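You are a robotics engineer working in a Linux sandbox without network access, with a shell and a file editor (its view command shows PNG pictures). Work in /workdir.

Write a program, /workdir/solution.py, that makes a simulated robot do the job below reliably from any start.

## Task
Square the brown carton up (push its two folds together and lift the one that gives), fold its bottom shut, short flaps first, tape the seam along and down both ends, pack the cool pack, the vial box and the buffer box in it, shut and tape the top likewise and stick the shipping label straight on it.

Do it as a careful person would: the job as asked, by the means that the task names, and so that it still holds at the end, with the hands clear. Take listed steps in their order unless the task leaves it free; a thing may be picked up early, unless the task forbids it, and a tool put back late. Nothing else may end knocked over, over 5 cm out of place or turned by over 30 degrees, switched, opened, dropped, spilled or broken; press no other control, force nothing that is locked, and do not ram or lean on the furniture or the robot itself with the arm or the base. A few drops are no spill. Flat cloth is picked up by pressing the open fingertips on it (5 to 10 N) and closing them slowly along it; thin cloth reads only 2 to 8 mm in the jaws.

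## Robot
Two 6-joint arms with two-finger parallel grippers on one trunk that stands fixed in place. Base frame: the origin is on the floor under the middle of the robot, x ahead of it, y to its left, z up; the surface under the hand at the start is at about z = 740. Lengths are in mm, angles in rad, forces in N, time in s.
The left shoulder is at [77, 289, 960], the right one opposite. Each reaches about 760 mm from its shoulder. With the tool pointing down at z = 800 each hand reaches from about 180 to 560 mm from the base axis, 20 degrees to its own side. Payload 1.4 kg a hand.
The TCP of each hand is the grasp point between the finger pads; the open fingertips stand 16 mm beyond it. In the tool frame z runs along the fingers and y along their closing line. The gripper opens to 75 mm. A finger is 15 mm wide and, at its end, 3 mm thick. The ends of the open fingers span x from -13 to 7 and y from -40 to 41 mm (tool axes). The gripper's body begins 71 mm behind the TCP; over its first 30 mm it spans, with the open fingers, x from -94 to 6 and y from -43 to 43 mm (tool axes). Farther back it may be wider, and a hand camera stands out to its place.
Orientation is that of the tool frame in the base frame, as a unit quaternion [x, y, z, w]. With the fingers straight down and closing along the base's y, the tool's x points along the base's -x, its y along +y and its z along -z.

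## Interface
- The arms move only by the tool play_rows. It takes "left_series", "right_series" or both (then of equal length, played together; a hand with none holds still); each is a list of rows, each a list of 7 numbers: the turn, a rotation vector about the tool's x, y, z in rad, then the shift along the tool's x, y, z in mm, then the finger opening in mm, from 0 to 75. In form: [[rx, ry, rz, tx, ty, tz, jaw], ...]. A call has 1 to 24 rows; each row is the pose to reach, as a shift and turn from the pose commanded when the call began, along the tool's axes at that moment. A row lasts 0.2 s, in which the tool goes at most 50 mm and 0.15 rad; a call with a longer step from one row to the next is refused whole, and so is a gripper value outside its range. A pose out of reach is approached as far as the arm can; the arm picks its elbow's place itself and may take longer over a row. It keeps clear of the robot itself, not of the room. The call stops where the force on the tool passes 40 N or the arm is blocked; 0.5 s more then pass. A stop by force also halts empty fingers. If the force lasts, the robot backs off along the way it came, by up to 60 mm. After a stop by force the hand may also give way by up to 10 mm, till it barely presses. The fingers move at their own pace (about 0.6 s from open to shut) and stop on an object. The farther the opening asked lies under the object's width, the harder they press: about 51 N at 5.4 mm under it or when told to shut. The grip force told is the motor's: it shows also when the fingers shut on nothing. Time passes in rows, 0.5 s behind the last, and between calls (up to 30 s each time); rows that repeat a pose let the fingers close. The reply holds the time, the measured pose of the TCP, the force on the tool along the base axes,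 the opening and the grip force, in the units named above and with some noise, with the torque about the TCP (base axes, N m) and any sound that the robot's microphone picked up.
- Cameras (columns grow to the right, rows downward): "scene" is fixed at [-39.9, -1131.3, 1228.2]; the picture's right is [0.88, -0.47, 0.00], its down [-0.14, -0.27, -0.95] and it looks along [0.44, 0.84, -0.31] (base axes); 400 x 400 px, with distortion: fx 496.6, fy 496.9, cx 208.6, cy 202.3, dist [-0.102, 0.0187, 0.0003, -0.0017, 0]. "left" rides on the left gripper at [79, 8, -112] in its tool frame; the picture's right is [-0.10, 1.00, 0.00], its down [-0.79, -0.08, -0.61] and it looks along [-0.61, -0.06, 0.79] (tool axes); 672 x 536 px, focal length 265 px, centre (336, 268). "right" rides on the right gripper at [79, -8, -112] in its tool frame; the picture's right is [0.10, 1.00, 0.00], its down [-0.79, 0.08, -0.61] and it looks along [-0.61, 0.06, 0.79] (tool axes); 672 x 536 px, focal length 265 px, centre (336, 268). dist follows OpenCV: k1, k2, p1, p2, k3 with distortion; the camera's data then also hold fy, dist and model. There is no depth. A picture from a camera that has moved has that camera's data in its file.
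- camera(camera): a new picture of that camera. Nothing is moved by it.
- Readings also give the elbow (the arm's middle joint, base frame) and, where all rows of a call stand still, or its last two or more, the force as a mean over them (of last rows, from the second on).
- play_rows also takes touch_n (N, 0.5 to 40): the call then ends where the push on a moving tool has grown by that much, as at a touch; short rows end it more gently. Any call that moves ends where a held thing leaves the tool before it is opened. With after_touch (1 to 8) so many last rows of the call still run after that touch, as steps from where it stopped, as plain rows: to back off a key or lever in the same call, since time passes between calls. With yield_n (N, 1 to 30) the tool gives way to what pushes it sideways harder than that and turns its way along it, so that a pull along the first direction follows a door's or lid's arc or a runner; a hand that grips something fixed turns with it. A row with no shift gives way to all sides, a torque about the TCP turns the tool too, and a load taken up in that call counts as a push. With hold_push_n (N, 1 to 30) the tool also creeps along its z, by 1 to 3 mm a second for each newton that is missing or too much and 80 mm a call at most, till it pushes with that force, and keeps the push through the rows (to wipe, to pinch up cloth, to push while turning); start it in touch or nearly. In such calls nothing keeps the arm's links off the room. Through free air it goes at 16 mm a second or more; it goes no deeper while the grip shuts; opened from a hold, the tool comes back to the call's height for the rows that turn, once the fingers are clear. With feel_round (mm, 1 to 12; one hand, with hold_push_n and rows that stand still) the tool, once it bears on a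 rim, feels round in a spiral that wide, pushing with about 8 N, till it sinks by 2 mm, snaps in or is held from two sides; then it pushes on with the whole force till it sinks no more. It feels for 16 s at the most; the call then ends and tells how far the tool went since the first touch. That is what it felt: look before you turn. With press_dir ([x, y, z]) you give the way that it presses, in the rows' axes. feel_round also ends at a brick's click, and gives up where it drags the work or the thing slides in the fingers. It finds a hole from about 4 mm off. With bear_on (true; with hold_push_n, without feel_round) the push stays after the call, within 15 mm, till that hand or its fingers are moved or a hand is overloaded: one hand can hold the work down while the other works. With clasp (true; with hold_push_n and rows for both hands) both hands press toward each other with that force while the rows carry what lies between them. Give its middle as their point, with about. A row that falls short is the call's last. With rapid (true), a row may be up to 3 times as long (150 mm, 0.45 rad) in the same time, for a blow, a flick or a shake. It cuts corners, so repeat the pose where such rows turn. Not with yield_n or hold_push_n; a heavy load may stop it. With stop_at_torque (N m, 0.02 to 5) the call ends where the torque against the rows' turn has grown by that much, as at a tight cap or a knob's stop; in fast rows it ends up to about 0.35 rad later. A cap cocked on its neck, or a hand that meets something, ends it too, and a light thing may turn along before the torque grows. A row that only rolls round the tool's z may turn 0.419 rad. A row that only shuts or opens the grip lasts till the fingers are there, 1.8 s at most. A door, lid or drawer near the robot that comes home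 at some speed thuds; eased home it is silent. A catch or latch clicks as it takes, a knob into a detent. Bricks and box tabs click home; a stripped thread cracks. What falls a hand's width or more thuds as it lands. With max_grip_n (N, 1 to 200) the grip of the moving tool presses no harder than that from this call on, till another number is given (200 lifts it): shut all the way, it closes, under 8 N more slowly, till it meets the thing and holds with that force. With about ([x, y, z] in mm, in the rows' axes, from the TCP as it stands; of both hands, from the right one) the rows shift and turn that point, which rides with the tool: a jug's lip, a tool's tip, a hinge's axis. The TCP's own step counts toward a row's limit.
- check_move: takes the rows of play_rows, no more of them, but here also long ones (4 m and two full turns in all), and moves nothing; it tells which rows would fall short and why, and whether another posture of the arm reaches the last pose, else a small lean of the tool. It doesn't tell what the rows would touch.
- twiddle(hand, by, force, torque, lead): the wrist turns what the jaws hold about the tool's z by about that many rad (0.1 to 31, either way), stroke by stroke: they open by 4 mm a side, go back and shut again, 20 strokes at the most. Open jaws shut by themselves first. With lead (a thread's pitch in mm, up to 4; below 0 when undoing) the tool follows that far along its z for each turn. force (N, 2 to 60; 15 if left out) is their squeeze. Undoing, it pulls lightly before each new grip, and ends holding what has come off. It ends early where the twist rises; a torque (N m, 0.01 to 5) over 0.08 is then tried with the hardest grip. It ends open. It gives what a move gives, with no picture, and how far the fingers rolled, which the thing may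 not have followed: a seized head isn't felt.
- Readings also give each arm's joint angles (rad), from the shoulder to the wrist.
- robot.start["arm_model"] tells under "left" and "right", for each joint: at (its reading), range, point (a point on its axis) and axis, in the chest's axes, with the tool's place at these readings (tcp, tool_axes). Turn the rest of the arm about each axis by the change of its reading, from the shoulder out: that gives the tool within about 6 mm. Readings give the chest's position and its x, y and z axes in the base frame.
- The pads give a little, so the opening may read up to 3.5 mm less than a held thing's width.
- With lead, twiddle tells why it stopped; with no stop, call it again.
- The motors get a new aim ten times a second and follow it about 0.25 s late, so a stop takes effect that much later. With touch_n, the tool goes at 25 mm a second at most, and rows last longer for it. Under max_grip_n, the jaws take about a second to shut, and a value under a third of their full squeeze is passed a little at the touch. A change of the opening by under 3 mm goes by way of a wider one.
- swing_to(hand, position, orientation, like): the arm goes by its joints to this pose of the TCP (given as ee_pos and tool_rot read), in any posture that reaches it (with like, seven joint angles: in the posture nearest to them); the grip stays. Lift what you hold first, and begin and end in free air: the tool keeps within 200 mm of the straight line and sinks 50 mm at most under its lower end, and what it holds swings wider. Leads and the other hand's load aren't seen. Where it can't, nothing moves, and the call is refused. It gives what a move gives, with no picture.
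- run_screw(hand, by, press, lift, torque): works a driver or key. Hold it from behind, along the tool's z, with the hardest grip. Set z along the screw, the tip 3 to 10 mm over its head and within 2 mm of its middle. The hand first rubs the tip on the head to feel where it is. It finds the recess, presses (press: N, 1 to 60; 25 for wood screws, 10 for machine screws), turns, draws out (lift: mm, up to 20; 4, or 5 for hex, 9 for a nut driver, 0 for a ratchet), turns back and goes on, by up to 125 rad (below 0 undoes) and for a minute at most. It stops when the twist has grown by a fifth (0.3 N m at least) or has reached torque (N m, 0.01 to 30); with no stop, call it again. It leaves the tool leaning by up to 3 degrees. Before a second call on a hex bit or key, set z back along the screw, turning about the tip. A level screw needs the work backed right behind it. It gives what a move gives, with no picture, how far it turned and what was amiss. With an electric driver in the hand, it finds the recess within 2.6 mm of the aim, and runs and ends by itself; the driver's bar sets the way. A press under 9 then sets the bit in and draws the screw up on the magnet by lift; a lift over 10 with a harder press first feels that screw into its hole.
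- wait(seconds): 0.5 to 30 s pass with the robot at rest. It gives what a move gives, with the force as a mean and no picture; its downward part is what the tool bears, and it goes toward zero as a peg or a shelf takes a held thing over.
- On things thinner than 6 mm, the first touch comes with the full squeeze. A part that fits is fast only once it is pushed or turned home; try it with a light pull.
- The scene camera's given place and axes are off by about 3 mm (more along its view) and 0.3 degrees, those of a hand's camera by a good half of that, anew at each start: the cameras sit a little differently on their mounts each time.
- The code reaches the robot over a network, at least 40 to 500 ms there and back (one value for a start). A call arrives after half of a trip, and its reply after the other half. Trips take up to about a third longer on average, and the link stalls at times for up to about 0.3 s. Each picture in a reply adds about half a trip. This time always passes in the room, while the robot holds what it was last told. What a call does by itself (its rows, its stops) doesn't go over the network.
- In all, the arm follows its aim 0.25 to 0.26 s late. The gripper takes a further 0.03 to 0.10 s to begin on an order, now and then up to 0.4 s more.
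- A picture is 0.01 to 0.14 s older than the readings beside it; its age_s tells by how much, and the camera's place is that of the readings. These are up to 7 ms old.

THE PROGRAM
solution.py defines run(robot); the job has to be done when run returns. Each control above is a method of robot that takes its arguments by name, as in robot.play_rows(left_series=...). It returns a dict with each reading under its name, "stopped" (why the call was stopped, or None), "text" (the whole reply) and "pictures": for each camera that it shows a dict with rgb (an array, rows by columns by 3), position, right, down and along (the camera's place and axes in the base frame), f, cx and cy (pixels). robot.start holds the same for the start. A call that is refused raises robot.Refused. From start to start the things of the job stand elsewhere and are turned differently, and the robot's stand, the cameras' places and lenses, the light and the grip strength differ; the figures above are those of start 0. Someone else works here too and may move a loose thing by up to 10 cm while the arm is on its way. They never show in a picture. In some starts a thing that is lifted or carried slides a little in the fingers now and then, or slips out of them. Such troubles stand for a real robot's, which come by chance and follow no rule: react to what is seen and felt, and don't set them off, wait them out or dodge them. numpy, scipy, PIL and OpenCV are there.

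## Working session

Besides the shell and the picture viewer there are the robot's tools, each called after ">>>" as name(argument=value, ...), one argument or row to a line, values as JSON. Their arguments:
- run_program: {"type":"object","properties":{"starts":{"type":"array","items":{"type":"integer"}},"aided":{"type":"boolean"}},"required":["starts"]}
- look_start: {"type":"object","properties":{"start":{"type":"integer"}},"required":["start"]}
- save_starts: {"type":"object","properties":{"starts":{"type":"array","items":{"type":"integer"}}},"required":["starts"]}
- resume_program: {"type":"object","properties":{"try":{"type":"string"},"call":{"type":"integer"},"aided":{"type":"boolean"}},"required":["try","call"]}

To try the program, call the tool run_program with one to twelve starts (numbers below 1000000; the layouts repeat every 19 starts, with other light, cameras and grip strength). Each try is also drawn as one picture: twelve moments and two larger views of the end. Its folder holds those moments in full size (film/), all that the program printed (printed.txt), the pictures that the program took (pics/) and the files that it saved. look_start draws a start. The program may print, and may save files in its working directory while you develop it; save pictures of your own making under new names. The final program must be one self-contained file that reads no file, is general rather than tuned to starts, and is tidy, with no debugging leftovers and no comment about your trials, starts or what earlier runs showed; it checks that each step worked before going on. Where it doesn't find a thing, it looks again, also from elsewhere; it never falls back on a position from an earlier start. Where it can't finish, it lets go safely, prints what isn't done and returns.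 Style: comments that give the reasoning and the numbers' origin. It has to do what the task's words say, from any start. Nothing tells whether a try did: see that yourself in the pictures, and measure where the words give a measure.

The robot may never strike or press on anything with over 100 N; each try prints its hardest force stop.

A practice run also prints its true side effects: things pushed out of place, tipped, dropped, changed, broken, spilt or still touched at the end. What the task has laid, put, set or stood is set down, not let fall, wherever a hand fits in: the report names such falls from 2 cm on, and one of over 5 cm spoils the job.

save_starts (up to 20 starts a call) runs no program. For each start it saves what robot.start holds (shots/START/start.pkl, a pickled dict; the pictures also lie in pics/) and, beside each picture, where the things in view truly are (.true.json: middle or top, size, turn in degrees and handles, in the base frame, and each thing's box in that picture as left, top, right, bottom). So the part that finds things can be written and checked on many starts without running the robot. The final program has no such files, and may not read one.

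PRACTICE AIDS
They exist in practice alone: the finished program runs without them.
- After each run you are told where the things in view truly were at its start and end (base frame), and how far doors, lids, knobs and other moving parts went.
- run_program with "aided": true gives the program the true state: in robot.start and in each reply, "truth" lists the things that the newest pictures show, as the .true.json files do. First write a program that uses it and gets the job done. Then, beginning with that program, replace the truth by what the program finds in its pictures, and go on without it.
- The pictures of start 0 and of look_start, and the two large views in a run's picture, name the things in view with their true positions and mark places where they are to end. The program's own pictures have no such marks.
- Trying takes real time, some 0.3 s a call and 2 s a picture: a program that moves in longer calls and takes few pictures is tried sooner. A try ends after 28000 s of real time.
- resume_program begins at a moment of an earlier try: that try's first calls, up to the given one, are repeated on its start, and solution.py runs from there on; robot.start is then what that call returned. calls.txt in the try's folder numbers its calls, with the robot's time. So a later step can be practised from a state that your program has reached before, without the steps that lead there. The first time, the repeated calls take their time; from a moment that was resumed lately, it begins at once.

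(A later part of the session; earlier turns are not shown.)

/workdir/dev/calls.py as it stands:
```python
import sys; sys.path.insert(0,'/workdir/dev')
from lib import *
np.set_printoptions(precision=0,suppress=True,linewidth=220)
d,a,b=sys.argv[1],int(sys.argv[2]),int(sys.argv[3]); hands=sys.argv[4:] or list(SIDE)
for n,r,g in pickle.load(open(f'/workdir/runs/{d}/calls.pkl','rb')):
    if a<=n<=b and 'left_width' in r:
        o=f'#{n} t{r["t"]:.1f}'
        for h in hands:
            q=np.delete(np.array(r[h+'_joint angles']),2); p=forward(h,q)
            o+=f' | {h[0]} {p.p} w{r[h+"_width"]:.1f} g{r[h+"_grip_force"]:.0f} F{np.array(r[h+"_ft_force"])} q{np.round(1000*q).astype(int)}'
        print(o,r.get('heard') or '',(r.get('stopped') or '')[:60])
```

>>> run_program(
  starts=[70,7,63,72,73,69],
  aided=true,
)

```text
start 70: the program ran to its end; ended at 751 s after 401 calls; force stops 0; side effects: none; picture: runs/084_start70/film.png
truly, at the start (base frame, mm): brown carton middle [487.0, -41.0, 742.0], turned -93.0 degrees; cool pack middle [504.0, 305.0, 752.0], turned -142.0 degrees; brown carton inside top [442.0, -39.0, 818.0], turned -93.0 degrees; vial box middle [403.0, 155.0, 760.0], turned -135.0 degrees; buffer box middle [676.0, -153.0, 758.0], turned 75.0 degrees; shipping label middle [697.0, -350.0, 815.0], turned -123.0 degrees; brown carton back bottom flap middle [391.0, -187.0, 751.0], turned to 0.0 degrees (shut 90.0, open 0.0); brown carton left bottom flap middle [404.0, -2.0, 748.0], turned to 0.0 degrees (shut 90.0, open 0.0); brown carton front bottom flap middle [398.0, -37.0, 742.0], turned to 0.0 degrees (shut 90.0, open 0.0); brown carton back wall middle [480.0, -191.0, 751.0], turned to 178.0 degrees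 (shut 90.0, open 0.0); brown carton left wall middle [488.0, -6.0, 748.0], turned to 2.0 degrees (shut 90.0, open 0.0); brown carton back top flap middle [569.0, -195.0, 751.0], turned to 0.0 degrees (shut 90.0, open 0.0); brown carton left top flap middle [573.0, -10.0, 748.0], turned to 0.0 degrees (shut 90.0, open 0.0); brown carton front top flap middle [576.0, -45.0, 742.0], turned to 0.0 degrees (shut 90.0, open 0.0); red tape gun middle [486.0, -410.0, 769.0], turned 8.0 degrees
truly, at the end (base frame, mm): brown carton middle [373.0, -2.0, 742.0], turned 88.0 degrees; cool pack middle [504.0, 305.0, 752.0], turned -142.0 degrees; vial box middle [352.0, 337.0, 760.0], turned -180.0 degrees; buffer box middle [676.0, -153.0, 758.0], turned 75.0 degrees; shipping label middle [697.0, -350.0, 815.0], turned -123.0 degrees; red tape gun middle [573.0, -349.0, 769.0], turned 123.0 degrees; label feeder middle [719.0, -365.0, 777.0], turned -123.0 degrees; brown carton left wall middle [369.0, -115.0, 819.0], turned to 90.7 degrees (shut 90.0, open 0.0); brown carton left top flap middle [284.0, -112.0, 819.0], turned to 0.0 degrees (shut 90.0, open 0.0); brown carton back bottom flap middle [423.0, -5.0, 857.0], turned to 90.0 degrees (shut 90.0, open 0.0); brown carton back wall middle [372.0, -4.0, 895.0], turned to 89.3 degrees (shut 90.0, open 0.0); brown carton right top flap middle [291.0, 112.0, 819.0], turned to -0.0 degrees (shut 90.0, open 0.0); brown carton right wall middle [376.0, 109.0, 819.0], turned to 90.7 degrees (shut 90.0, open 0.0); brown carton back top flap middle [284.0, -1.0, 896.0], turned to -1.1 degrees (shut 90.0, open 0.0); leaflet middle [824.0, -21.0, 873.0], turned -90.0 degrees
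truly, parts that move: brown carton back bottom flap turns from 90 (shut) to 0 (open) degrees: 0 at the start, -1 to 90.4 on the way, 90 at the end; brown carton left bottom flap turns from 90 (shut) to 0 (open) degrees: 0 at the start, 0 to 144.6 on the way, 90 at the end; brown carton front bottom flap turns from 90 (shut) to 0 (open) degrees: 0 at the start, 0 to 90.5 on the way, 90.3 at the end; brown carton back wall turns from 90 (shut) to 0 (open) degrees: 178 at the start, 45 to 178 on the way, 89.3 at the end; brown carton left wall turns from 90 (shut) to 0 (open) degrees: 2 at the start, 2 to 135 on the way, 90.7 at the end; brown carton back top flap turns from 90 (shut) to 0 (open) degrees: 0 at the start, -1.5 to 3.2 on the way, -1.1 at the end; brown carton left top flap turns from 90 (shut) to 0 (open) degrees: 0 at the start, 0 to 0 on the way, 0 at the end; brown carton front top flap turns from 90 (shut) to 0 (open) degrees: 0 at the start, -1.9 to 1.3 on the way, 1.3 at the end
dev stop

start 7: the program ran to its end; ended at 2573 s after 1363 calls; force stops 0; side effects: none; picture: runs/084_start7/film.png
truly, at the start (base frame, mm): brown carton middle [415.0, 75.0, 742.0], turned -90.0 degrees; cool pack middle [554.0, 380.0, 752.0], turned 157.0 degrees; brown carton inside top [370.0, 75.0, 818.0], turned -90.0 degrees; vial box middle [370.0, 260.0, 760.0], turned -2.0 degrees; buffer box middle [502.0, 255.0, 758.0], turned -47.0 degrees; shipping label middle [600.0, -225.0, 815.0], turned -90.0 degrees; brown carton back bottom flap middle [326.0, -75.0, 751.0], turned to 0.0 degrees (shut 90.0, open 0.0); brown carton left bottom flap middle [330.0, 110.0, 748.0], turned to 0.0 degrees (shut 90.0, open 0.0); brown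 carton back wall middle [415.0, -75.0, 751.0], turned to 178.0 degrees (shut 90.0, open 0.0); brown carton front bottom flap middle [326.0, 75.0, 742.0], turned to 0.0 degrees (shut 90.0, open 0.0); brown carton left wall middle [415.0, 110.0, 748.0], turned to 2.0 degrees (shut 90.0, open 0.0); brown carton back top flap middle [504.0, -75.0, 751.0], turned to 0.0 degrees (shut 90.0, open 0.0); brown carton left top flap middle [500.0, 110.0, 748.0], turned to 0.0 degrees (shut 90.0, open 0.0); brown carton front top flap middle [504.0, 75.0, 742.0], turned to 0.0 degrees (shut 90.0, open 0.0); red tape gun middle [439.0, -351.0, 769.0], turned 10.0 degrees; label feeder middle [626.0, -225.0, 777.0], turned -90.0 degrees
truly, at the end (base frame, mm): brown carton middle [368.0, 41.0, 742.0], turned 94.0 degrees; cool pack middle [554.0, 380.0, 752.0], turned 157.0 degrees; vial box middle [332.0, 301.0, 760.0], turned 45.0 degrees; buffer box middle [502.0, 255.0, 758.0], turned -47.0 degrees; shipping label middle [600.0, -225.0, 815.0], turned -90.0 degrees; red tape gun middle [440.0, -352.0, 769.0], turned 10.0 degrees; brown carton right wall middle [360.0, 154.0, 819.0], turned to 88.3 degrees (shut 90.0, open 0.0); brown carton right top flap middle [275.0, 148.0, 818.0], turned to -0.0 degrees (shut 90.0, open 0.0); brown carton back wall middle [368.0, 45.0, 895.0], turned to 91.7 degrees (shut 90.0, open 0.0); brown carton back top flap middle [279.0, 39.0, 896.0], turned to -1.2 degrees (shut 90.0, open 0.0); brown carton left top flap middle [291.0, -75.0, 819.0], turned to -0.0 degrees (shut 90.0, open 0.0); brown carton left wall middle [375.0, -69.0, 819.0], turned to 88.3 degrees (shut 90.0, open 0.0); rotor bucket middle [575.0, -650.0, 784.0],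 turned -95.0 degrees; brown carton back bottom flap middle [418.0, 48.0, 857.0], turned to 89.9 degrees (shut 90.0, open 0.0); label feeder middle [626.0, -225.0, 777.0], turned -90.0 degrees
truly, parts that move: brown carton back bottom flap turns from 90 (shut) to 0 (open) degrees: 0 at the start, -0.6 to 90.4 on the way, 89.9 at the end; brown carton left bottom flap turns from 90 (shut) to 0 (open) degrees: 0 at the start, 0 to 146.4 on the way, 90 at the end; brown carton back wall turns from 90 (shut) to 0 (open) degrees: 178 at the start, 45 to 178 on the way, 91.7 at the end; brown carton front bottom flap turns from 90 (shut) to 0 (open) degrees: 0 at the start, 0 to 90.5 on the way, 90.3 at the end; brown carton left wall turns from 90 (shut) to 0 (open) degrees: 2 at the start, 2 to 135 on the way, 88.3 at the end; brown carton back top flap turns from 90 (shut) to 0 (open) degrees: 0 at the start, -1.2 to 2 on the way, -1.2 at the end; brown carton left top flap turns from 90 (shut) to 0 (open) degrees: 0 at the start, 0 to 0 on the way, -0 at the end; brown carton front top flap turns from 90 (shut) to 0 (open) degrees: 0 at the start, -1.4 to 1.9 on the way, 1.2 at the end
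The carton is packed, taped and labelled.

start 63: the program ran to its end; ended at 876 s after 476 calls; force stops 0; side effects: none; picture: runs/084_start63/film.png
truly, at the start (base frame, mm): brown carton middle [365.0, -142.0, 742.0], turned -105.0 degrees; cool pack middle [276.0, 215.0, 752.0], turned 59.0 degrees; brown carton inside top [321.0, -131.0, 818.0], turned -105.0 degrees; vial box middle [282.0, 71.0, 760.0], turned 60.0 degrees; buffer box middle [427.0, 134.0, 758.0], turned 61.0 degrees; shipping label middle [538.0, -436.0, 815.0], turned -101.0 degrees; brown carton back top flap middle [413.0, -310.0, 751.0], turned to 0.0 degrees (shut 90.0, open 0.0); brown carton back wall middle [327.0, -288.0, 751.0], turned to 178.0 degrees (shut 90.0, open 0.0); brown carton back bottom flap middle [241.0, -265.0, 751.0], turned to 0.0 degrees (shut 90.0, open 0.0); brown carton front top flap middle [451.0, -165.0, 742.0], turned to 0.0 degrees (shut 90.0, open 0.0); brown carton left top flap middle [456.0, -130.0, 748.0], turned to 0.0 degrees (shut 90.0, open 0.0); brown carton left wall middle [373.0, -108.0, 748.0], turned to 2.0 degrees (shut 90.0, open 0.0); brown carton front bottom flap middle [279.0, -120.0, 742.0], turned to 0.0 degrees (shut 90.0, open 0.0); brown carton left bottom flap middle [291.0, -87.0, 748.0], turned to 0.0 degrees (shut 90.0, open 0.0); red tape gun middle [337.0, -520.0, 769.0], turned 0.0 degrees; label feeder middle [563.0, -441.0, 777.0], turned -101.0 degrees
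truly, at the end (base frame, mm): brown carton middle [359.0, 0.0, 866.0], turned 90.0 degrees; cool pack middle [276.0, 215.0, 752.0], turned 59.0 degrees; brown carton inside top [282.0, 1.0, 911.0], turned 90.0 degrees; vial box middle [255.0, -463.0, 760.0], turned 44.0 degrees; buffer box middle [500.0, 233.0, 758.0], turned -90.0 degrees; shipping label middle [538.0, -436.0, 815.0], turned -101.0 degrees; red tape gun middle [451.0, -368.0, 769.0], turned 83.0 degrees; label feeder middle [563.0, -441.0, 777.0], turned -101.0 degrees; brown carton left wall middle [282.0, -109.0, 866.0], turned to 88.3 degrees (shut 90.0, open 0.0); brown carton left bottom flap middle [283.0, -71.0, 913.0], turned to 89.8 degrees (shut 90.0, open 0.0); brown carton front bottom flap middle [321.0, 1.0, 917.0], turned to 90.1 degrees (shut 90.0, open 0.0); brown carton right wall middle [283.0, 115.0, 866.0], turned to 88.3 degrees (shut 90.0, open 0.0); leaflet middle [649.0, -84.0, 873.0], turned -96.0 degrees; brown carton right bottom flap middle [282.0, 77.0, 913.0], turned to 89.8 degrees (shut 90.0, open 0.0); brown carton back bottom flap middle [244.0, 5.0, 917.0], turned to 89.5 degrees (shut 90.0, open 0.0); brown carton right top flap middle [283.0, 115.0, 782.0], turned to -1.0 degrees (shut 90.0, open 0.0)
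truly, parts that move: brown carton back top flap turns from 90 (shut) to 0 (open) degrees: 0 at the start, -1.6 to 1.8 on the way, 1.3 at the end; brown carton back wall turns from 90 (shut) to 0 (open) degrees: 178 at the start, 45 to 178 on the way, 91.7 at the end; brown carton back bottom flap turns from 90 (shut) to 0 (open) degrees: 0 at the start, -0.8 to 90.4 on the way, 89.5 at the end; brown carton front top flap turns from 90 (shut) to 0 (open) degrees: 0 at the start, -1.7 to 8 on the way, 1.1 at the end; brown carton left top flap turns from 90 (shut) to 0 (open) degrees: 0 at the start, 0 to 1.4 on the way, 1.4 at the end; brown carton left wall turns from 90 (shut) to 0 (open) degrees: 2 at the start, 2 to 135 on the way, 88.3 at the end; brown carton front bottom flap turns from 90 (shut) to 0 (open) degrees: 0 at the start, 0 to 90.4 on the way, 90.1 at the end; brown carton left bottom flap turns from 90 (shut) to 0 (open) degrees: 0 at the start, 0 to 143.5 on the way, 89.8 at the end
dev stop

start 72: the program ran to its end; ended at 1266 s after 646 calls; force stops 0; side effects: none; picture: runs/084_start72/film.png
truly, at the start (base frame, mm): brown carton middle [372.0, -136.0, 742.0], turned -69.0 degrees; cool pack middle [387.0, 201.0, 752.0], turned -125.0 degrees; brown carton inside top [330.0, -152.0, 818.0], turned -69.0 degrees; vial box middle [321.0, 57.0, 760.0], turned -23.0 degrees; buffer box middle [508.0, 124.0, 758.0], turned 127.0 degrees; shipping label middle [568.0, -421.0, 815.0], turned -88.0 degrees; brown carton back bottom flap middle [342.0, -308.0, 751.0], turned to 0.0 degrees (shut 90.0, open 0.0); brown carton front bottom flap middle [289.0, -167.0, 742.0], turned to 0.0 degrees (shut 90.0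, open 0.0); brown carton left bottom flap middle [280.0, -133.0, 748.0], turned to 0.0 degrees (shut 90.0, open 0.0); brown carton back wall middle [425.0, -276.0, 751.0], turned to 178.0 degrees (shut 90.0, open 0.0); brown carton left wall middle [359.0, -103.0, 748.0], turned to 2.0 degrees (shut 90.0, open 0.0); brown carton left top flap middle [439.0, -73.0, 748.0], turned to 0.0 degrees (shut 90.0, open 0.0); brown carton back top flap middle [508.0, -244.0, 751.0], turned to 0.0 degrees (shut 90.0, open 0.0); brown carton front top flap middle [455.0, -104.0, 742.0], turned to 0.0 degrees (shut 90.0, open 0.0); label feeder middle [594.0, -420.0, 777.0], turned -88.0 degrees; red tape gun middle [407.0, -591.0, 769.0], turned 13.0 degrees
truly, at the end (base frame, mm): brown carton middle [380.0, -3.0, 742.0], turned 89.0 degrees; cool pack middle [385.0, 219.0, 752.0], turned -127.0 degrees; vial box middle [560.0, 239.0, 760.0], turned 90.0 degrees; buffer box middle [295.0, 254.0, 758.0], turned 91.0 degrees; shipping label middle [568.0, -421.0, 815.0], turned -88.0 degrees; red tape gun middle [464.0, -344.0, 769.0], turned 110.0 degrees; brown carton left wall middle [378.0, -114.0, 819.0], turned to 89.3 degrees (shut 90.0, open 0.0); brown carton left top flap middle [293.0, -112.0, 819.0], turned to -0.0 degrees (shut 90.0, open 0.0); label feeder middle [594.0, -420.0, 777.0], turned -88.0 degrees; brown carton back wall middle [380.0, -1.0, 895.0], turned to 90.7 degrees (shut 90.0, open 0.0); brown carton back bottom flap middle [431.0, -2.0, 857.0], turned to 89.4 degrees (shut 90.0, open 0.0); brown carton back top flap middle [291.0, 1.0, 896.0], turned to -1.2 degrees (shut 90.0, open 0.0); brown carton front bottom flap middle [431.0, -4.0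, 780.0], turned to 90.1 degrees (shut 90.0, open 0.0); brown carton right top flap middle [297.0, 112.0, 818.0], turned to -0.6 degrees (shut 90.0, open 0.0); leaflet middle [689.0, -69.0, 873.0], turned -93.0 degrees; brown carton right wall middle [382.0, 110.0, 819.0], turned to 89.3 degrees (shut 90.0, open 0.0)
truly, parts that move: brown carton back bottom flap turns from 90 (shut) to 0 (open) degrees: 0 at the start, -0.5 to 90.7 on the way, 89.4 at the end; brown carton front bottom flap turns from 90 (shut) to 0 (open) degrees: 0 at the start, 0 to 90.4 on the way, 90.1 at the end; brown carton left bottom flap turns from 90 (shut) to 0 (open) degrees: 0 at the start, 0 to 148.3 on the way, 89.8 at the end; brown carton back wall turns from 90 (shut) to 0 (open) degrees: 178 at the start, 45 to 178 on the way, 90.7 at the end; brown carton left wall turns from 90 (shut) to 0 (open) degrees: 2 at the start, 2 to 135 on the way, 89.3 at the end; brown carton left top flap turns from 90 (shut) to 0 (open) degrees: 0 at the start, -0.6 to 0 on the way, -0 at the end; brown carton back top flap turns from 90 (shut) to 0 (open) degrees: 0 at the start, -1.8 to 3.9 on the way, -1.2 at the end; brown carton front top flap turns from 90 (shut) to 0 (open) degrees: 0 at the start, -1.5 to 6.6 on the way, 0.9 at the end
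dev stop

start 73: the program ran to its end; ended at 1719 s after 751 calls; force stops 0; side effects: none; picture: runs/084_start73/film.png
truly, at the start (base frame, mm): brown carton middle [427.0, -33.0, 742.0], turned -91.0 degrees; cool pack middle [492.0, 188.0, 752.0], turned -75.0 degrees; brown carton inside top [383.0, -31.0, 818.0], turned -91.0 degrees; vial box middle [369.0, 183.0, 760.0], turned 97.0 degrees; buffer box middle [597.0, 214.0, 758.0], turned -46.0 degrees; shipping label middle [680.0, -328.0, 815.0], turned -94.0 degrees; brown carton back bottom flap middle [335.0, -180.0, 751.0], turned to 0.0 degrees (shut 90.0, open 0.0); brown carton right bottom flap middle [338.0, -216.0, 744.0], turned to -0.0 degrees (shut 90.0, open 0.0); brown carton back wall middle [424.0, -182.0, 751.0], turned to 178.0 degrees (shut 90.0, open 0.0); brown carton front bottom flap middle [339.0, -30.0, 742.0], turned to 0.0 degrees (shut 90.0, open 0.0); brown carton right wall middle [423.0, -218.0, 744.0], turned to 2.0 degrees (shut 90.0, open 0.0); brown carton left bottom flap middle [343.0, 5.0, 748.0], turned to 0.0 degrees (shut 90.0, open 0.0); brown carton left wall middle [428.0, 3.0, 748.0], turned to 2.0 degrees (shut 90.0, open 0.0); brown carton back top flap middle [513.0, -184.0, 751.0], turned to 0.0 degrees (shut 90.0, open 0.0); brown carton right top flap middle [508.0, -219.0, 744.0], turned to -0.0 degrees (shut 90.0, open 0.0); brown carton front top flap middle [516.0, -35.0, 742.0], turned to 0.0 degrees (shut 90.0, open 0.0)
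truly, at the end (base frame, mm): brown carton middle [379.0, 123.0, 742.0], turned 112.0 degrees; cool pack middle [475.0, 300.0, 752.0], turned -45.0 degrees; vial box middle [341.0, 351.0, 760.0], turned 90.0 degrees; buffer box middle [597.0, 214.0, 758.0], turned -46.0 degrees; shipping label middle [680.0, -328.0, 815.0], turned -94.0 degrees; red tape gun middle [496.0, -460.0, 789.0], turned -115.0 degrees; label feeder middle [706.0, -330.0, 777.0], turned -94.0 degrees; brown carton right wall middle [336.0, 227.0, 819.0], turned to 89.8 degrees (shut 90.0, open 0.0); brown carton right bottom flap middle [393.0, 209.0, 819.0], turned to 92.4 degrees (shut 90.0, open 0.0); brown carton right top flap middle [258.0, 196.0, 818.0], turned to -0.8 degrees (shut 90.0, open 0.0); brown carton back wall middle [379.0, 124.0, 895.0], turned to 90.2 degrees (shut 90.0, open 0.0); brown carton back bottom flap middle [425.0, 143.0, 857.0], turned to 90.3 degrees (shut 90.0, open 0.0); brown carton back top flap middle [296.0, 90.0, 896.0], turned to -0.9 degrees (shut 90.0, open 0.0); rotor bucket middle [625.0, -750.0, 784.0], turned -95.0 degrees; brown carton left wall middle [421.0, 20.0, 819.0], turned to 89.8 degrees (shut 90.0, open 0.0); brown carton left top flap middle [342.0, -12.0, 819.0], turned to 0.8 degrees (shut 90.0, open 0.0)
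truly, parts that move: brown carton back bottom flap turns from 90 (shut) to 0 (open) degrees: 0 at the start, -0.8 to 90.9 on the way, 90.3 at the end; brown carton right bottom flap turns from 90 (shut) to 0 (open) degrees: -0 at the start, -0 to 143.1 on the way, 92.4 at the end; brown carton back wall turns from 90 (shut) to 0 (open) degrees: 178 at the start, 45 to 178 on the way, 90.2 at the end; brown carton front bottom flap turns from 90 (shut) to 0 (open) degrees: 0 at the start, 0 to 90.8 on the way, 90.5 at the end; brown carton right wall turns from 90 (shut) to 0 (open) degrees: 2 at the start, 2 to 135 on the way, 89.8 at the end; brown carton left bottom flap turns from 90 (shut) to 0 (open) degrees: 0 at the start, 0 to 145.7 on the way, 92.6 at the end; brown carton left wall turns from 90 (shut) to 0 (open) degrees: 2 at the start, 2 to 135 on the way, 89.8 at the end; brown carton back top flap turns from 90 (shut) to 0 (open) degrees: 0 at the start, -0.9 to 3.1 on the way, -0.9 at the end
dev stop

start 69: the program ran to its end; ended at 1827 s after 900 calls; force stops 0; side effects: none; picture: runs/084_start69/film.png
truly, at the start (base frame, mm): brown carton middle [355.0, -95.0, 742.0], turned -86.0 degrees; cool pack middle [411.0, 135.0, 752.0], turned -164.0 degrees; brown carton inside top [310.0, -98.0, 818.0], turned -86.0 degrees; vial box middle [534.0, 123.0, 760.0], turned 83.0 degrees; buffer box middle [374.0, 248.0, 758.0], turned -18.0 degrees; shipping label middle [635.0, -395.0, 815.0], turned -101.0 degrees; brown carton back wall middle [365.0, -245.0, 751.0], turned to 178.0 degrees (shut 90.0, open 0.0); brown carton back bottom flap middle [276.0, -251.0, 751.0], turned to 0.0 degrees (shut 90.0,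 open 0.0); brown carton right wall middle [367.0, -280.0, 744.0], turned to 2.0 degrees (shut 90.0, open 0.0); brown carton right bottom flap middle [282.0, -286.0, 744.0], turned to -0.0 degrees (shut 90.0, open 0.0); brown carton back top flap middle [453.0, -239.0, 751.0], turned to 0.0 degrees (shut 90.0, open 0.0); brown carton right top flap middle [452.0, -275.0, 744.0], turned to -0.0 degrees (shut 90.0, open 0.0); brown carton front bottom flap middle [266.0, -101.0, 742.0], turned to 0.0 degrees (shut 90.0, open 0.0); brown carton left wall middle [353.0, -60.0, 748.0], turned to 2.0 degrees (shut 90.0, open 0.0); brown carton left bottom flap middle [268.0, -66.0, 748.0], turned to 0.0 degrees (shut 90.0, open 0.0); brown carton front top flap middle [444.0, -90.0, 742.0], turned to 0.0 degrees (shut 90.0, open 0.0)
truly, at the end (base frame, mm): brown carton middle [291.0, 12.0, 792.0], turned 88.0 degrees; vial box middle [550.0, 120.0, 760.0], turned 90.0 degrees; buffer box middle [353.0, 326.0, 758.0], turned 0.0 degrees; shipping label middle [635.0, -395.0, 815.0], turned -100.0 degrees; red tape gun middle [478.0, -392.0, 789.0], turned -50.0 degrees; label feeder middle [661.0, -400.0, 777.0], turned -100.0 degrees; brown carton left top flap middle [363.0, -102.0, 878.0], turned to 0.0 degrees (shut 90.0, open 0.0); brown carton left wall middle [363.0, -102.0, 793.0], turned to 89.5 degrees (shut 90.0, open 0.0); brown carton left bottom flap middle [365.0, -64.0, 746.0], turned to 89.9 degrees (shut 90.0, open 0.0); brown carton right top flap middle [372.0, 121.0, 878.0], turned to 0.4 degrees (shut 90.0, open 0.0); brown carton back top flap middle [445.0, 7.0, 882.0], turned to -0.7 degrees (shut 90.0, open 0.0); brown carton back wall middle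 [445.0, 7.0, 793.0], turned to 90.5 degrees (shut 90.0, open 0.0); brown carton right wall middle [372.0, 121.0, 793.0], turned to 89.5 degrees (shut 90.0, open 0.0); brown carton back bottom flap middle [407.0, 8.0, 742.0], turned to 89.8 degrees (shut 90.0, open 0.0); brown carton front top flap middle [291.0, 12.0, 881.0], turned to 0.7 degrees (shut 90.0, open 0.0); brown carton front bottom flap middle [329.0, 11.0, 742.0], turned to 90.2 degrees (shut 90.0, open 0.0)
truly, parts that move: brown carton back wall turns from 90 (shut) to 0 (open) degrees: 178 at the start, 45 to 178 on the way, 90.5 at the end; brown carton back bottom flap turns from 90 (shut) to 0 (open) degrees: 0 at the start, -0.8 to 90.9 on the way, 89.8 at the end; brown carton right wall turns from 90 (shut) to 0 (open) degrees: 2 at the start, 2 to 135 on the way, 89.5 at the end; brown carton right bottom flap turns from 90 (shut) to 0 (open) degrees: -0 at the start, -0 to 144.5 on the way, 89.9 at the end; brown carton back top flap turns from 90 (shut) to 0 (open) degrees: 0 at the start, -1.8 to 2.6 on the way, -0.7 at the end; brown carton right top flap turns from 90 (shut) to 0 (open) degrees: -0 at the start, -0 to 0.4 on the way, 0.4 at the end; brown carton front bottom flap turns from 90 (shut) to 0 (open) degrees: 0 at the start, 0 to 90.8 on the way, 90.2 at the end; brown carton left wall turns from 90 (shut) to 0 (open) degrees: 2 at the start, 2 to 135 on the way, 89.5 at the end
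dev stop
```

```bash
cd /workdir; for s in 70 7 63 72 73 69; do echo == $s; grep "CLASP" runs/084_start$s/log.txt | sed 's/.*CLASP//' | tr -s ' ' | tr '\n' ';'; echo; sed -n '/STEP drop_test/,$p' runs/084_start$s/log.txt | grep "DROP\|= roll_gun\|RECOVERED\|FAILED\|= search\|> pick\|= shift" | grep -v "FAILED dropped" | awk '/= search/{s=$0;next} {if(s)print s; s=""; print}' | sed 's/ t[0-9]* */ /; s/true {.centre.: //; s/> pick  tape gun right/pk/' | tr -s ' ' | grep -v "pk \[-38\|pk \[-76" | cut -c1-110 | head -34; done
```

```text
== 70
 7 90.0 [396. 8. 834.] True; 7 135.4 [352. 6. 831.] False;
#380 DROP [ 414.7 -400. 986.6] 0
#392 = search [ 571.4 -349.2] 123.6° s0.96 | err [-1.6 -0.2] 0.6°
#392 = roll_gun False
#392 = shift_carton False
#392 FAILED the tape gun has fallen where it cannot be picked up recover_gun:2772 < drop_test:3180
#401 = search [ 571.5 -349.3] 123.7° s0.96 | err [-1.5 -0.3] 0.7°
#401 = roll_gun False
#401 = shift_carton False
#401 FAILED the tape gun has fallen where it cannot be picked up recover_gun:2772 < drop_test:3180
== 7
 7 98.0 [394. 7. 831.] True;
#376 DROP [ 416.6 -370.9 1010.7] 0
#388 = search roll [ 538.5 -307.4] 138.9° s0.59 | [522.0, -331.0, 789.0], 'yaw': 139.0, 'tilt': 90}
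#388 pk [-66. 29. 42.]@-7 60.0
#406 FAILED a hand does not get to its place settle:465 < _set:3100 < put:1680 < roll_gun:2755 < recover_gun:2
#428 = search roll [ 561.3 -302. ] 116.6° s0.52 | [535.0, -318.0, 789.0], 'yaw': 118.0, 'tilt': 90}
#428 pk [-66. 29. 42.]@-7 60.0
#449 = roll_gun True
#457 = search [ 390.4 -427. ] 112.8° s0.96 | err [-4.6 -0. ] -0.2°
#473 RECOVERED
#487 DROP [ 389.4 -254.1 1080.7] 1
#499 = search roll [ 449.7 -304.3] 101.1° s0.55 | [419.0, -312.0, 789.0], 'yaw': 104.0, 'tilt': 90}
#499 pk [-66. 29. 42.]@0 60.0
#519 = roll_gun True
#527 = search [ 375.9 -456.8] 149.6° s0.94 | err [-3.1 -0.8] -0.4°
#547 RECOVERED
#563 DROP [ 387.2 -222. 1144.6] 2
#575 = search [ 486.2 -389.6] 89.9° s0.96 | err [-3.8 0.4] -0.1°
#596 RECOVERED
#611 DROP [ 436.1 -434.4 948.1] 0
#627 = search hub [ 344.8 -544.2] 153.1° s0.52 | [349.0, -546.0, 767.0], 'yaw': 153.0, 'tilt': 176}
#627 pk [-64. 18. 29.]@-0 60.0
#640 FAILED the move was stopped: stopped in row 2 (right hand): the held thing left the tool; the commanded p
#658 = search hub [ 362.1 -556.1] 153.3° s0.58 | [362.0, -557.0, 767.0], 'yaw': 153.0, 'tilt': 176}
#658 pk [-59. 23. 23.]@-4 60.0
#679 = roll_gun True
#687 = search hub [ 306.6 -458.4] 138.4° s0.41 | [310.0, -459.0, 767.0], 'yaw': 138.0, 'tilt': 176}
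#687 pk [-64. 18. 29.]@-0 60.0
#706 = roll_gun True
#714 = search roll [ 457.1 -427.6] 150.4° s0.60 | [447.0, -455.0, 789.0], 'yaw': 151.0, 'tilt': 90}
#714 pk [-66. 29. 42.]@-7 60.0
#721 FAILED a hand does not get to its place settle:465 < _set:3100 < pick:1649 < roll_gun:2754 < recover_gun:
#733 = search roll [ 457. -428.3] 150.5° s0.59 | [447.0, -455.0, 789.0], 'yaw': 151.0, 'tilt': 90}
#733 pk [-66. 29. 42.]@-7 60.0
#754 = roll_gun True
== 63
 7 88.8 [395. 11. 831.] True; 7 88.8 [394. 12. 834.] True; 7 90.6 [394. 12. 830.] True; 10 88.8 [394. 12. 830.] True; 7 89.4 [392. 10. 830.] True; 5 106.1 [380. 13. 832.] False;
#455 DROP [ 374.6 -382.9 1028. ] 0
#467 = search [ 451.2 -371.2] 83.5° s0.96 | err [ 0.2 -3.2] 0.5°
#467 = roll_gun False
#467 = shift_carton False
#467 FAILED the tape gun has fallen where it cannot be picked up recover_gun:2772 < drop_test:3180
#476 = search [ 451.1 -370.9] 83.6° s0.96 | err [ 0.1 -2.9] 0.6°
#476 = roll_gun False
#476 = shift_carton False
#476 FAILED the tape gun has fallen where it cannot be picked up recover_gun:2772 < drop_test:3180
== 72
 7 90.0 [397. 10. 829.] True; 7 91.2 [395. 8. 833.] True; 7 90.6 [394. 12. 835.] True; 10 88.8 [396. 8. 836.] True; 7 91.8 [394. 9. 830.] True; 5 123.2 [368. 8. 834.] False;
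#625 DROP [ 375.7 -354. 1029.6] 0
#637 = search [ 463.4 -345.3] 110.1° s0.96 | err [-0.6 -1.3] 0.1°
#637 = roll_gun False
#637 = shift_carton False
#637 FAILED the tape gun has fallen where it cannot be picked up recover_gun:2772 < drop_test:3180
#646 = search [ 463.2 -345.6] 110.0° s0.96 | err [-0.8 -1.6] 0.0°
#646 = roll_gun False
#646 = shift_carton False
#646 FAILED the tape gun has fallen where it cannot be picked up recover_gun:2772 < drop_test:3180
== 73
 7 90.6 [393. 6. 828.] True;
#383 DROP [ 411.1 -408.3 980.9] 0
#395 = search [ 575.9 -456.6] 85.1° s0.96 | err [-2.1 2.4] 0.1°
#395 pk [-64. -18. 29.]@0 60.0
#415 = roll_gun True
#423 = search [ 407.1 -420.2] 55.0° s0.97 | err [-1.9 2.8] -0.0°
#442 RECOVERED
#459 DROP [ 387.3 -215.2 1151.9] 2
#471 = search hub [ 345.7 -333.4] 111.5° s0.46 | [346.0, -336.0, 767.0], 'yaw': 113.0, 'tilt': 176}
#471 pk [-64. 18. 29.]@-0 60.0
#489 = roll_gun True
#497 = search roll [ 435. -420.1] -112.6° s0.60 | [461.0, -433.0, 789.0], 'yaw': -113.0, 'tilt': 90}
#497 pk [-66. 29. 42.]@180 60.0
#510 = roll_gun True
#518 = search roll [ 438.9 -422.9] -113.5° s0.62 | [465.0, -436.0, 789.0], 'yaw': -113.0, 'tilt': 90}
#518 pk [-66. 29. 42.]@180 60.0
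#531 = roll_gun True
#539 = search roll [ 443.5 -425.3] -114.0° s0.60 | [469.0, -438.0, 789.0], 'yaw': -114.0, 'tilt': 90}
#539 pk [-66. 29. 42.]@180 60.0
#552 = roll_gun True
#560 = search roll [ 446. -427.1] -113.8° s0.61 | [471.0, -440.0, 789.0], 'yaw': -114.0, 'tilt': 90}
#560 pk [-66. 29. 42.]@180 60.0
#573 = roll_gun True
#581 = search roll [ 447.2 -427.7] -114.9° s0.60 | [473.0, -441.0, 789.0], 'yaw': -115.0, 'tilt': 90}
#581 pk [-66. 29. 42.]@180 60.0
#592 = roll_gun True
#600 = search roll [ 450.2 -429.9] -115.4° s0.60 | [475.0, -443.0, 789.0], 'yaw': -115.0, 'tilt': 90}
#600 pk [-66. 29. 42.]@180 60.0
#612 = roll_gun True
#612 FAILED the tape gun has fallen where it cannot be picked up recover_gun:2772 < drop_test:3180
#621 = search roll [ 453. -431.1] -115.7° s0.58 | [478.0, -445.0, 789.0], 'yaw': -116.0, 'tilt': 90}
#621 pk [-66. 29. 42.]@180 60.0
#632 = roll_gun True
#640 = search roll [ 454.5 -432.5] -115.6° s0.60 | [480.0, -446.0, 789.0], 'yaw': -116.0, 'tilt': 90}
#640 pk [-66. 29. 42.]@180 60.0
== 69
 7 93.3 [392. 8. 830.] True; 7 92.5 [391. 8. 825.] True; 7 91.2 [395. 8. 832.] True; 10 88.2 [398. 8. 837.] True; 7 90.6 [395. 10. 836.] True; 5 141.5 [350. 7. 831.] True; down 155.1 [341. 10. 819.] True; free 179.4 [368. 10. 793.] True;
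#492 DROP [ 378.8 -419.5 962.9] 0
#508 = search roll [ 414.8 -505.7] 124.1° s0.59 | [394.0, -520.0, 789.0], 'yaw': 124.0, 'tilt': 90}
#508 pk [46. 27. 94.]@-0 75.0
#528 = roll_gun True
#537 = search [ 404.3 -391.9] 160.6° s0.94 | err [-0.7 -2.9] -0.4°
#556 RECOVERED
#572 DROP [ 384.5 -251.3 1091.5] 1
#584 = search hub [ 364.9 -467. ] 135.5° s0.42 | [367.0, -465.0, 767.0], 'yaw': 136.0, 'tilt': 176}
#584 pk [-64. 18. 29.]@0 60.0
#602 FAILED the move was stopped: stopped in row 1 (right hand): the held thing left the tool; the commanded p
#612 = search hub [ 534.5 -497. ] -45.3° s0.44 | [536.0, -494.0, 767.0], 'yaw': -46.0, 'tilt': 176}
#612 pk [-64. 18. 29.]@-180 60.0
#632 = roll_gun True
#640 = search roll [ 407.5 -434.2] -49.2° s0.68 | [428.0, -412.0, 789.0], 'yaw': -49.0, 'tilt': 90}
#640 pk [-66. 29. 42.]@180 60.0
#653 = roll_gun True
#661 = search roll [ 409.8 -433.9] -49.3° s0.68 | [430.0, -412.0, 789.0], 'yaw': -49.0, 'tilt': 90}
#661 pk [-66. 29. 42.]@180 60.0
#674 = roll_gun True
#682 = search roll [ 413.1 -432. ] -49.3° s0.68 | [434.0, -410.0, 789.0], 'yaw': -49.0, 'tilt': 90}
#682 pk [-66. 29. 42.]@180 60.0
#695 = roll_gun True
#703 = search roll [ 416.8 -430.6] -49.3° s0.68 | [437.0, -409.0, 789.0], 'yaw': -49.0, 'tilt': 90}
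#703 pk [-66. 29. 42.]@180 60.0
#713 = roll_gun True
#721 = search roll [ 416.8 -431.2] -48.7° s0.68 | [437.0, -409.0, 789.0], 'yaw': -49.0, 'tilt': 90}
#721 pk [-66. 29. 42.]@180 60.0
#734 = roll_gun True
#742 = search roll [ 421. -428.] -49.0° s0.72 | [442.0, -406.0, 789.0], 'yaw': -49.0, 'tilt': 90}
#742 pk [-66. 29. 42.]@180 60.0
#755 = roll_gun True
#755 FAILED the tape gun has fallen where it cannot be picked up recover_gun:2772 < drop_test:3180
#764 = search roll [ 426. -425.6] -49.2° s0.67 | [446.0, -403.0, 789.0], 'yaw': -49.0, 'tilt': 90}
#764 pk [-66. 29. 42.]@180 60.0
```

```bash
cd /workdir; python3 dev/calls.py 084_start73 503 510 right; echo; python3 dev/calls.py 084_start7 394 406 right; echo; python3 dev/calls.py 084_start7 714 721 right; grep "^#39[0-9]\|^#40[0-6]" runs/084_start7/log.txt | cut -c1-150;  sed -n '/^#754/,$p' runs/084_start7/log.txt | grep "DROP\|= roll_gun\|RECOVERED\|FAILED\|= search\|> pick\|= shift" | grep -v "FAILED dropped" | awk '/= search/{s=$0;next} {if(s)print s; s=""; print}' | sed 's/ t[0-9]* */ /; s/true {.centre.: //; s/> pick  tape gun right/pk/' | tr -s ' ' | grep -v "pk \[-38\|pk \[-76" | cut -c1-100; grep -n "^class Block" -A32 src/b_room.py; grep -n "^def travel" -A45 src/b_room.py
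```

```text
#503 t1124.0 | r [ 486. -376.  832.] w59.8 g0 F[3. 0. 0.] q[-194  702 1447 1014 1780 1799]  
#505 t1126.9 | r [ 487. -377.  784.] w59.8 g0 F[1. 0. 2.] q[-195  780 1518  864 1780 1798]  
#506 t1128.4 | r [ 483. -375.  780.] w59.8 g0 F[-5.  1.  1.] q[-194  785 1525  864 1778 1798]  
#507 t1129.7 | r [ 488. -375.  783.] w59.8 g0 F[-2.  0.  0.] q[-190  785 1511  866 1780 1796]  
#508 t1132.0 | r [ 487. -374.  783.] w45.1 g53 F[-4. -0.  1.] q[-188  787 1510  873 1782 1803]  
#509 t1134.2 | r [ 487. -375.  784.] w60.2 g0 F[ 0. -0. -0.] q[-190  785 1510  873 1782 1803]  
#510 t1136.0 | r [ 488. -374.  883.] w60.2 g0 F[-0. -0. -2.] q[-188  653 1321 1187 1782 1803]  

#394 t799.1 | r [ 573. -379.  835.] w59.8 g0 F[-7.  2.  0.] q[-295 1061  853 1007 1251  543]  
#396 t801.3 | r [ 575. -379.  789.] w59.8 g0 F[ 1. -1.  2.] q[-295 1115  934  867 1251  543]  
#397 t802.5 | r [ 573. -380.  783.] w59.8 g0 F[ 6. -3. -1.] q[-297 1114  960  843 1250  543]  
#398 t803.7 | r [ 574. -380.  791.] w59.8 g0 F[ 0.  1. -1.] q[-297 1098  962  850 1250  543]  
#399 t805.6 | r [ 574. -379.  792.] w39.0 g57 F[-4.  2. -0.] q[-297 1096  963  850 1248  543]  
#400 t807.2 | r [ 575. -376.  828.] w34.7 g57 F[-1. -1. -4.] q[-297 1044  925  927 1227  555]  
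#401 t809.2 | r [ 577. -377.  868.] w33.8 g57 F[-2. -0. -6.] q[-297 1018  813 1056 1229  555]  
#402 t812.5 | r [ 441. -477.  861.] w33.8 g58 F[10. -1. -5.] q[-204  997  984 1414 2370  845]  
#403 t813.8 | r [ 439. -479.  832.] w33.8 g57 F[-15.   1.   4.] q[-206 1105  923 1424 2372  782]  
#404 t815.0 | r [ 436. -479.  827.] w33.8 g57 F[-0. -0.  7.] q[-197 1121  932 1426 2402  787]  
#405 t816.2 | r [ 436. -479.  826.] w33.8 g57 F[-3. -0.  6.] q[-197 1122  934 1424 2402  787]  
#406 t817.2 | r [ 438. -479.  828.] w33.8 g57 F[ 1.  1. -1.] q[-195 1119  932 1422 2407  778]  

#715 t1388.7 | r [ 495. -494.  885.] w60.2 g0 F[-9.  6. -1.] q[-553  848 1035 1056 1203   94]  
#717 t1391.0 | r [ 498. -499.  835.] w60.2 g0 F[-10.   7.  -2.] q[-557  991  972 1047 1204   72]  
#718 t1392.8 | r [ 494. -492.  827.] w60.2 g0 F[-7.  4. -0.] q[-546 1016  958 1075 1210   72]  
#719 t1394.5 | r [ 493. -491.  826.] w60.2 g0 F[-3.  1.  1.] q[-546 1023  946 1089 1211   72]  
#720 t1396.3 | r [ 493. -491.  826.] w60.2 g0 F[-2.  0.  1.] q[-546 1023  946 1091 1211   72]  
#721 t1397.3 | r [ 494. -491.  826.] w60.2 g0 F[ 2. -1.  0.] q[-546 1023  946 1089 1210   72]  
#390 t793        = refind tape gun (from 390) roll [ 537.8 -308.1] 139.9° s0.78 | true {'centre': [522.0, -331.0, 789.0], 'yaw': 139.0, 'tilt': 90}
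#395 t799        confirm tape gun s0.75 [-0.4 -0.4] s0.75 [-0.3 -0.4] ||  true {'centre': [522.0, -
#401 t809      = pick True
#401 t809      > put  right [ 372. -456.  743.]@140 60.0
#406 t817  FAILED a hand does not get to its place settle:465 < _set:3100 < put:1680 < roll_gun:2755 < recover_gun:2770 < drop_test:3180
#406 t817  > let_go 
#406 t817    > put  right [ 538. -308.  740.]@140
#754 = roll_gun True
#762 = search [ 393.2 -418.1] 123.8° s0.94 | err [-3.8 -0.1] 0.8°
#780 RECOVERED
#798 FAILED the move was stopped: stopped in row 4 (right hand): the held thing left the tool; the c
#808 = search roll [ 429.5 -480.9] 96.1° s0.58 | [404.0, -485.0, 789.0], 'yaw': 96.0, 'tilt': 90}
#808 pk [-66. 29. 42.]@-0 60.0
#828 = roll_gun True
#836 = search [ 379.7 -421.8] 168.4° s0.96 | err [-3.3 -0.8] 0.4°
#853 RECOVERED
#867 DROP [ 387.2 -313.3 1072.3] 0
#887 = search hub [ 294. -376.4] 115.7° s0.43 | [297.0, -376.0, 767.0], 'yaw': 117.0, 'tilt': 176}
#887 pk [-64. 18. 29.]@-0 60.0
#902 = roll_gun True
#910 = search roll [ 467.6 -437.9] 145.8° s0.55 | [455.0, -464.0, 789.0], 'yaw': 146.0, 'tilt': 90}
#910 pk [-66. 29. 42.]@-7 60.0
#927 FAILED a hand does not get to its place settle:465 < _set:3100 < put:1680 < roll_gun:2755 < rec
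#949 = search roll [ 494.1 -422.3] 124.8° s0.61 | [474.0, -440.0, 789.0], 'yaw': 125.0, 'tilt': 90}
#949 pk [-66. 29. 42.]@-7 60.0
#970 = roll_gun True
#978 = search [ 398. -428.2] 114.5° s0.96 | err [-4. -0.2] 0.5°
#999 RECOVERED
#1015 DROP [ 389.2 -223.3 1129.4] 2
#1027 = search [ 474.3 -352.4] 82.1° s0.96 | err [-3.7 0.6] 0.1°
#1046 RECOVERED
#1061 DROP [ 387.9 -275.2 1075.3] 1
#1073 = search hub [ 357.4 -359.3] 108.0° s0.41 | [360.0, -359.0, 767.0], 'yaw': 109.0, 'tilt': 176}
#1073 pk [-64. 18. 29.]@-0 60.0
#1091 = roll_gun True
#1099 = search roll [ 466.7 -435.9] 148.2° s0.57 | [455.0, -462.0, 789.0], 'yaw': 148.0, 'tilt': 90}
#1099 pk [-66. 29. 42.]@-7 60.0
#1106 FAILED a hand does not get to its place settle:465 < _set:3100 < pick:1649 < roll_gun:2754 < r
#1118 = search roll [ 466.7 -436.8] 148.3° s0.59 | [455.0, -462.0, 789.0], 'yaw': 148.0, 'tilt': 90}
#1118 pk [-66. 29. 42.]@-7 60.0
#1137 = roll_gun True
#1145 = search [ 390.7 -428.4] 113.4° s0.96 | err [-4.3 -0.4] 0.4°
#1166 RECOVERED
#1182 DROP [ 386.3 -245.3 1093.8] 1
#1194 = search roll [ 442.3 -314.9] 99.8° s0.55 | [414.0, -322.0, 789.0], 'yaw': 102.0, 'tilt': 90}
#1194 pk [-66. 29. 42.]@0 60.0
#1214 = roll_gun True
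#1222 = search [ 373.8 -439. ] 152.7° s0.94 | err [-3.2 -1. ] -0.3°
#1240 RECOVERED
#1250 DROP [ 422.5 -391.4 991.6] 0
#1262 = search roll [ 523.8 -446.9] 91.0° s0.57 | [494.0, -449.0, 789.0], 'yaw': 93.0, 'tilt': 90}
#1262 pk [46. 27. 94.]@0 75.0
#1276 FAILED the move was stopped: stopped in row 11 (right hand): the held thing left the tool; the
#1286 = search roll [ 441.3 -461.8] 107.2° s0.57 | [416.0, -472.0, 789.0], 'yaw': 107.0, 'tilt': 90}
#1286 pk [46. 27. 94.]@0 75.0
#1305 = roll_gun True
#1313 = search [ 400.9 -389.4] 159.6° s0.94 | err [-3.1 -0.4] 0.6°
#1334 RECOVERED
54:class Block:
55-    """An obstacle between two corners given in its own frame, widened in x and y by a rounded rim."""
56-
57-    def __init__(self, frame, low, high, rim=0.0):
58-        self.frame, self.low, self.high, self.rim = frame, vec(*low), vec(*high), rim
59-
60-    def gaps(self, balls):
61-        def joined(a, b):       # the signed distance from a corner, given those from its two faces
62-            return np.hypot(np.maximum(a, 0), np.maximum(b, 0)) + np.minimum(np.maximum(a, b), 0)
63-        points = (balls[:, :3] - self.frame.p) @ self.frame.R
64-        x, y, z = np.maximum(self.low - points, points - self.high).T
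65-        return joined(joined(x, y) - self.rim, z) - balls[:, 3]
66-
67-    def gap(self, balls):
68-        return self.gaps(balls).min()
69-
70-    def balls(self):
71-        """Points along its lower and upper edges."""
72-        ring = np.array([self.low, (self.high[0], *self.low[1:]), (*self.high[:2], self.low[2]), (self.low[0], self.high[1], self.low[2])])
73-        points = []
74-        for k, (a, b) in enumerate(zip(ring, np.roll(ring, -1, axis=0))):
75-            out = rz(k * np.pi / 2) @ -Y * self.rim
76-            points += list(np.linspace(a, b, int(np.linalg.norm(b - a) / 22) + 2) + out)
77-            points += [b + rz(turn) @ out for turn in rad((22, 45, 68)) if self.rim]
78-        points = np.vstack([points, np.array(points) + Z * (self.high[2] - self.low[2])])
79-        return np.c_[self.frame @ points, np.zeros(len(points))]
80-
81-
82-TABLE_TOP = Block(Pose(), (140, -2000, 0), (2000, 2000, TABLE))
83-# The robot's body and the arms' feet, as far out as check_move refuses to go.
84-TRUNK = [Block(Pose(), (-100, -440, 0), (165, 440, 872))] + [Block(Pose(), (60, y, 0), (60, y, 1000), 60) for y in (-300, 300)]
85-# Till the table has been surveyed: things up to 90 mm high anywhere, and a leaflet that leans
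86-# back by 28 degrees from a line 520 mm ahead.
153:def travel(body, poses, jaw=None):
154-    """Takes hands through free air to poses ({arm: pose}): together where their ways keep apart,
155-    else in turn. An idle arm that is in the way goes to its rest."""
156-    def play(paths, jaw):
157-        for arm in paths:
158-            arm.trim = np.zeros(6)
159-        body.play(paths, None if jaw is None else {arm: jaw for arm in paths}, {arm: np.zeros(6) for arm in paths})
160-
161-    def free_route(arm):
162-        other = body.arms[OTHER[arm.hand]]
163-        try:
164-            rows = route(body, arm, poses[arm], jaw)
165-        except Failed:
166-            return None
167-        return rows if arms_gap({arm: rows[-1], other: other.goal}) > 30 else None
168-
169-    paths = {arm: free_route(arm) for arm in poses}
170-    if len(poses) == 2 and all(paths.values()) and all(
171-            arms_gap({arm: rows[round(t * (len(rows) - 1))] for arm, rows in paths.items()}) > 40 for t in np.linspace(0.05, 1, 15)):
172-        return play(paths, jaw)
173-    first, *second = sorted(poses, key=lambda arm: not paths[arm])
174-    other = body.arms[OTHER[first.hand]]
175-    if not paths[first] and not other.busy:
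176-        play({other: route(body, other, rest_pose(other.hand))}, None)
177-    play({first: paths[first] or route(body, first, poses[first], jaw)}, jaw)
178-    if second:
179-        play({other: route(body, other, poses[other], jaw)}, jaw)
180-
181-
182-def rest(body, *arms):
183-    travel(body, {arm: rest_pose(arm.hand) for arm in arms})
```

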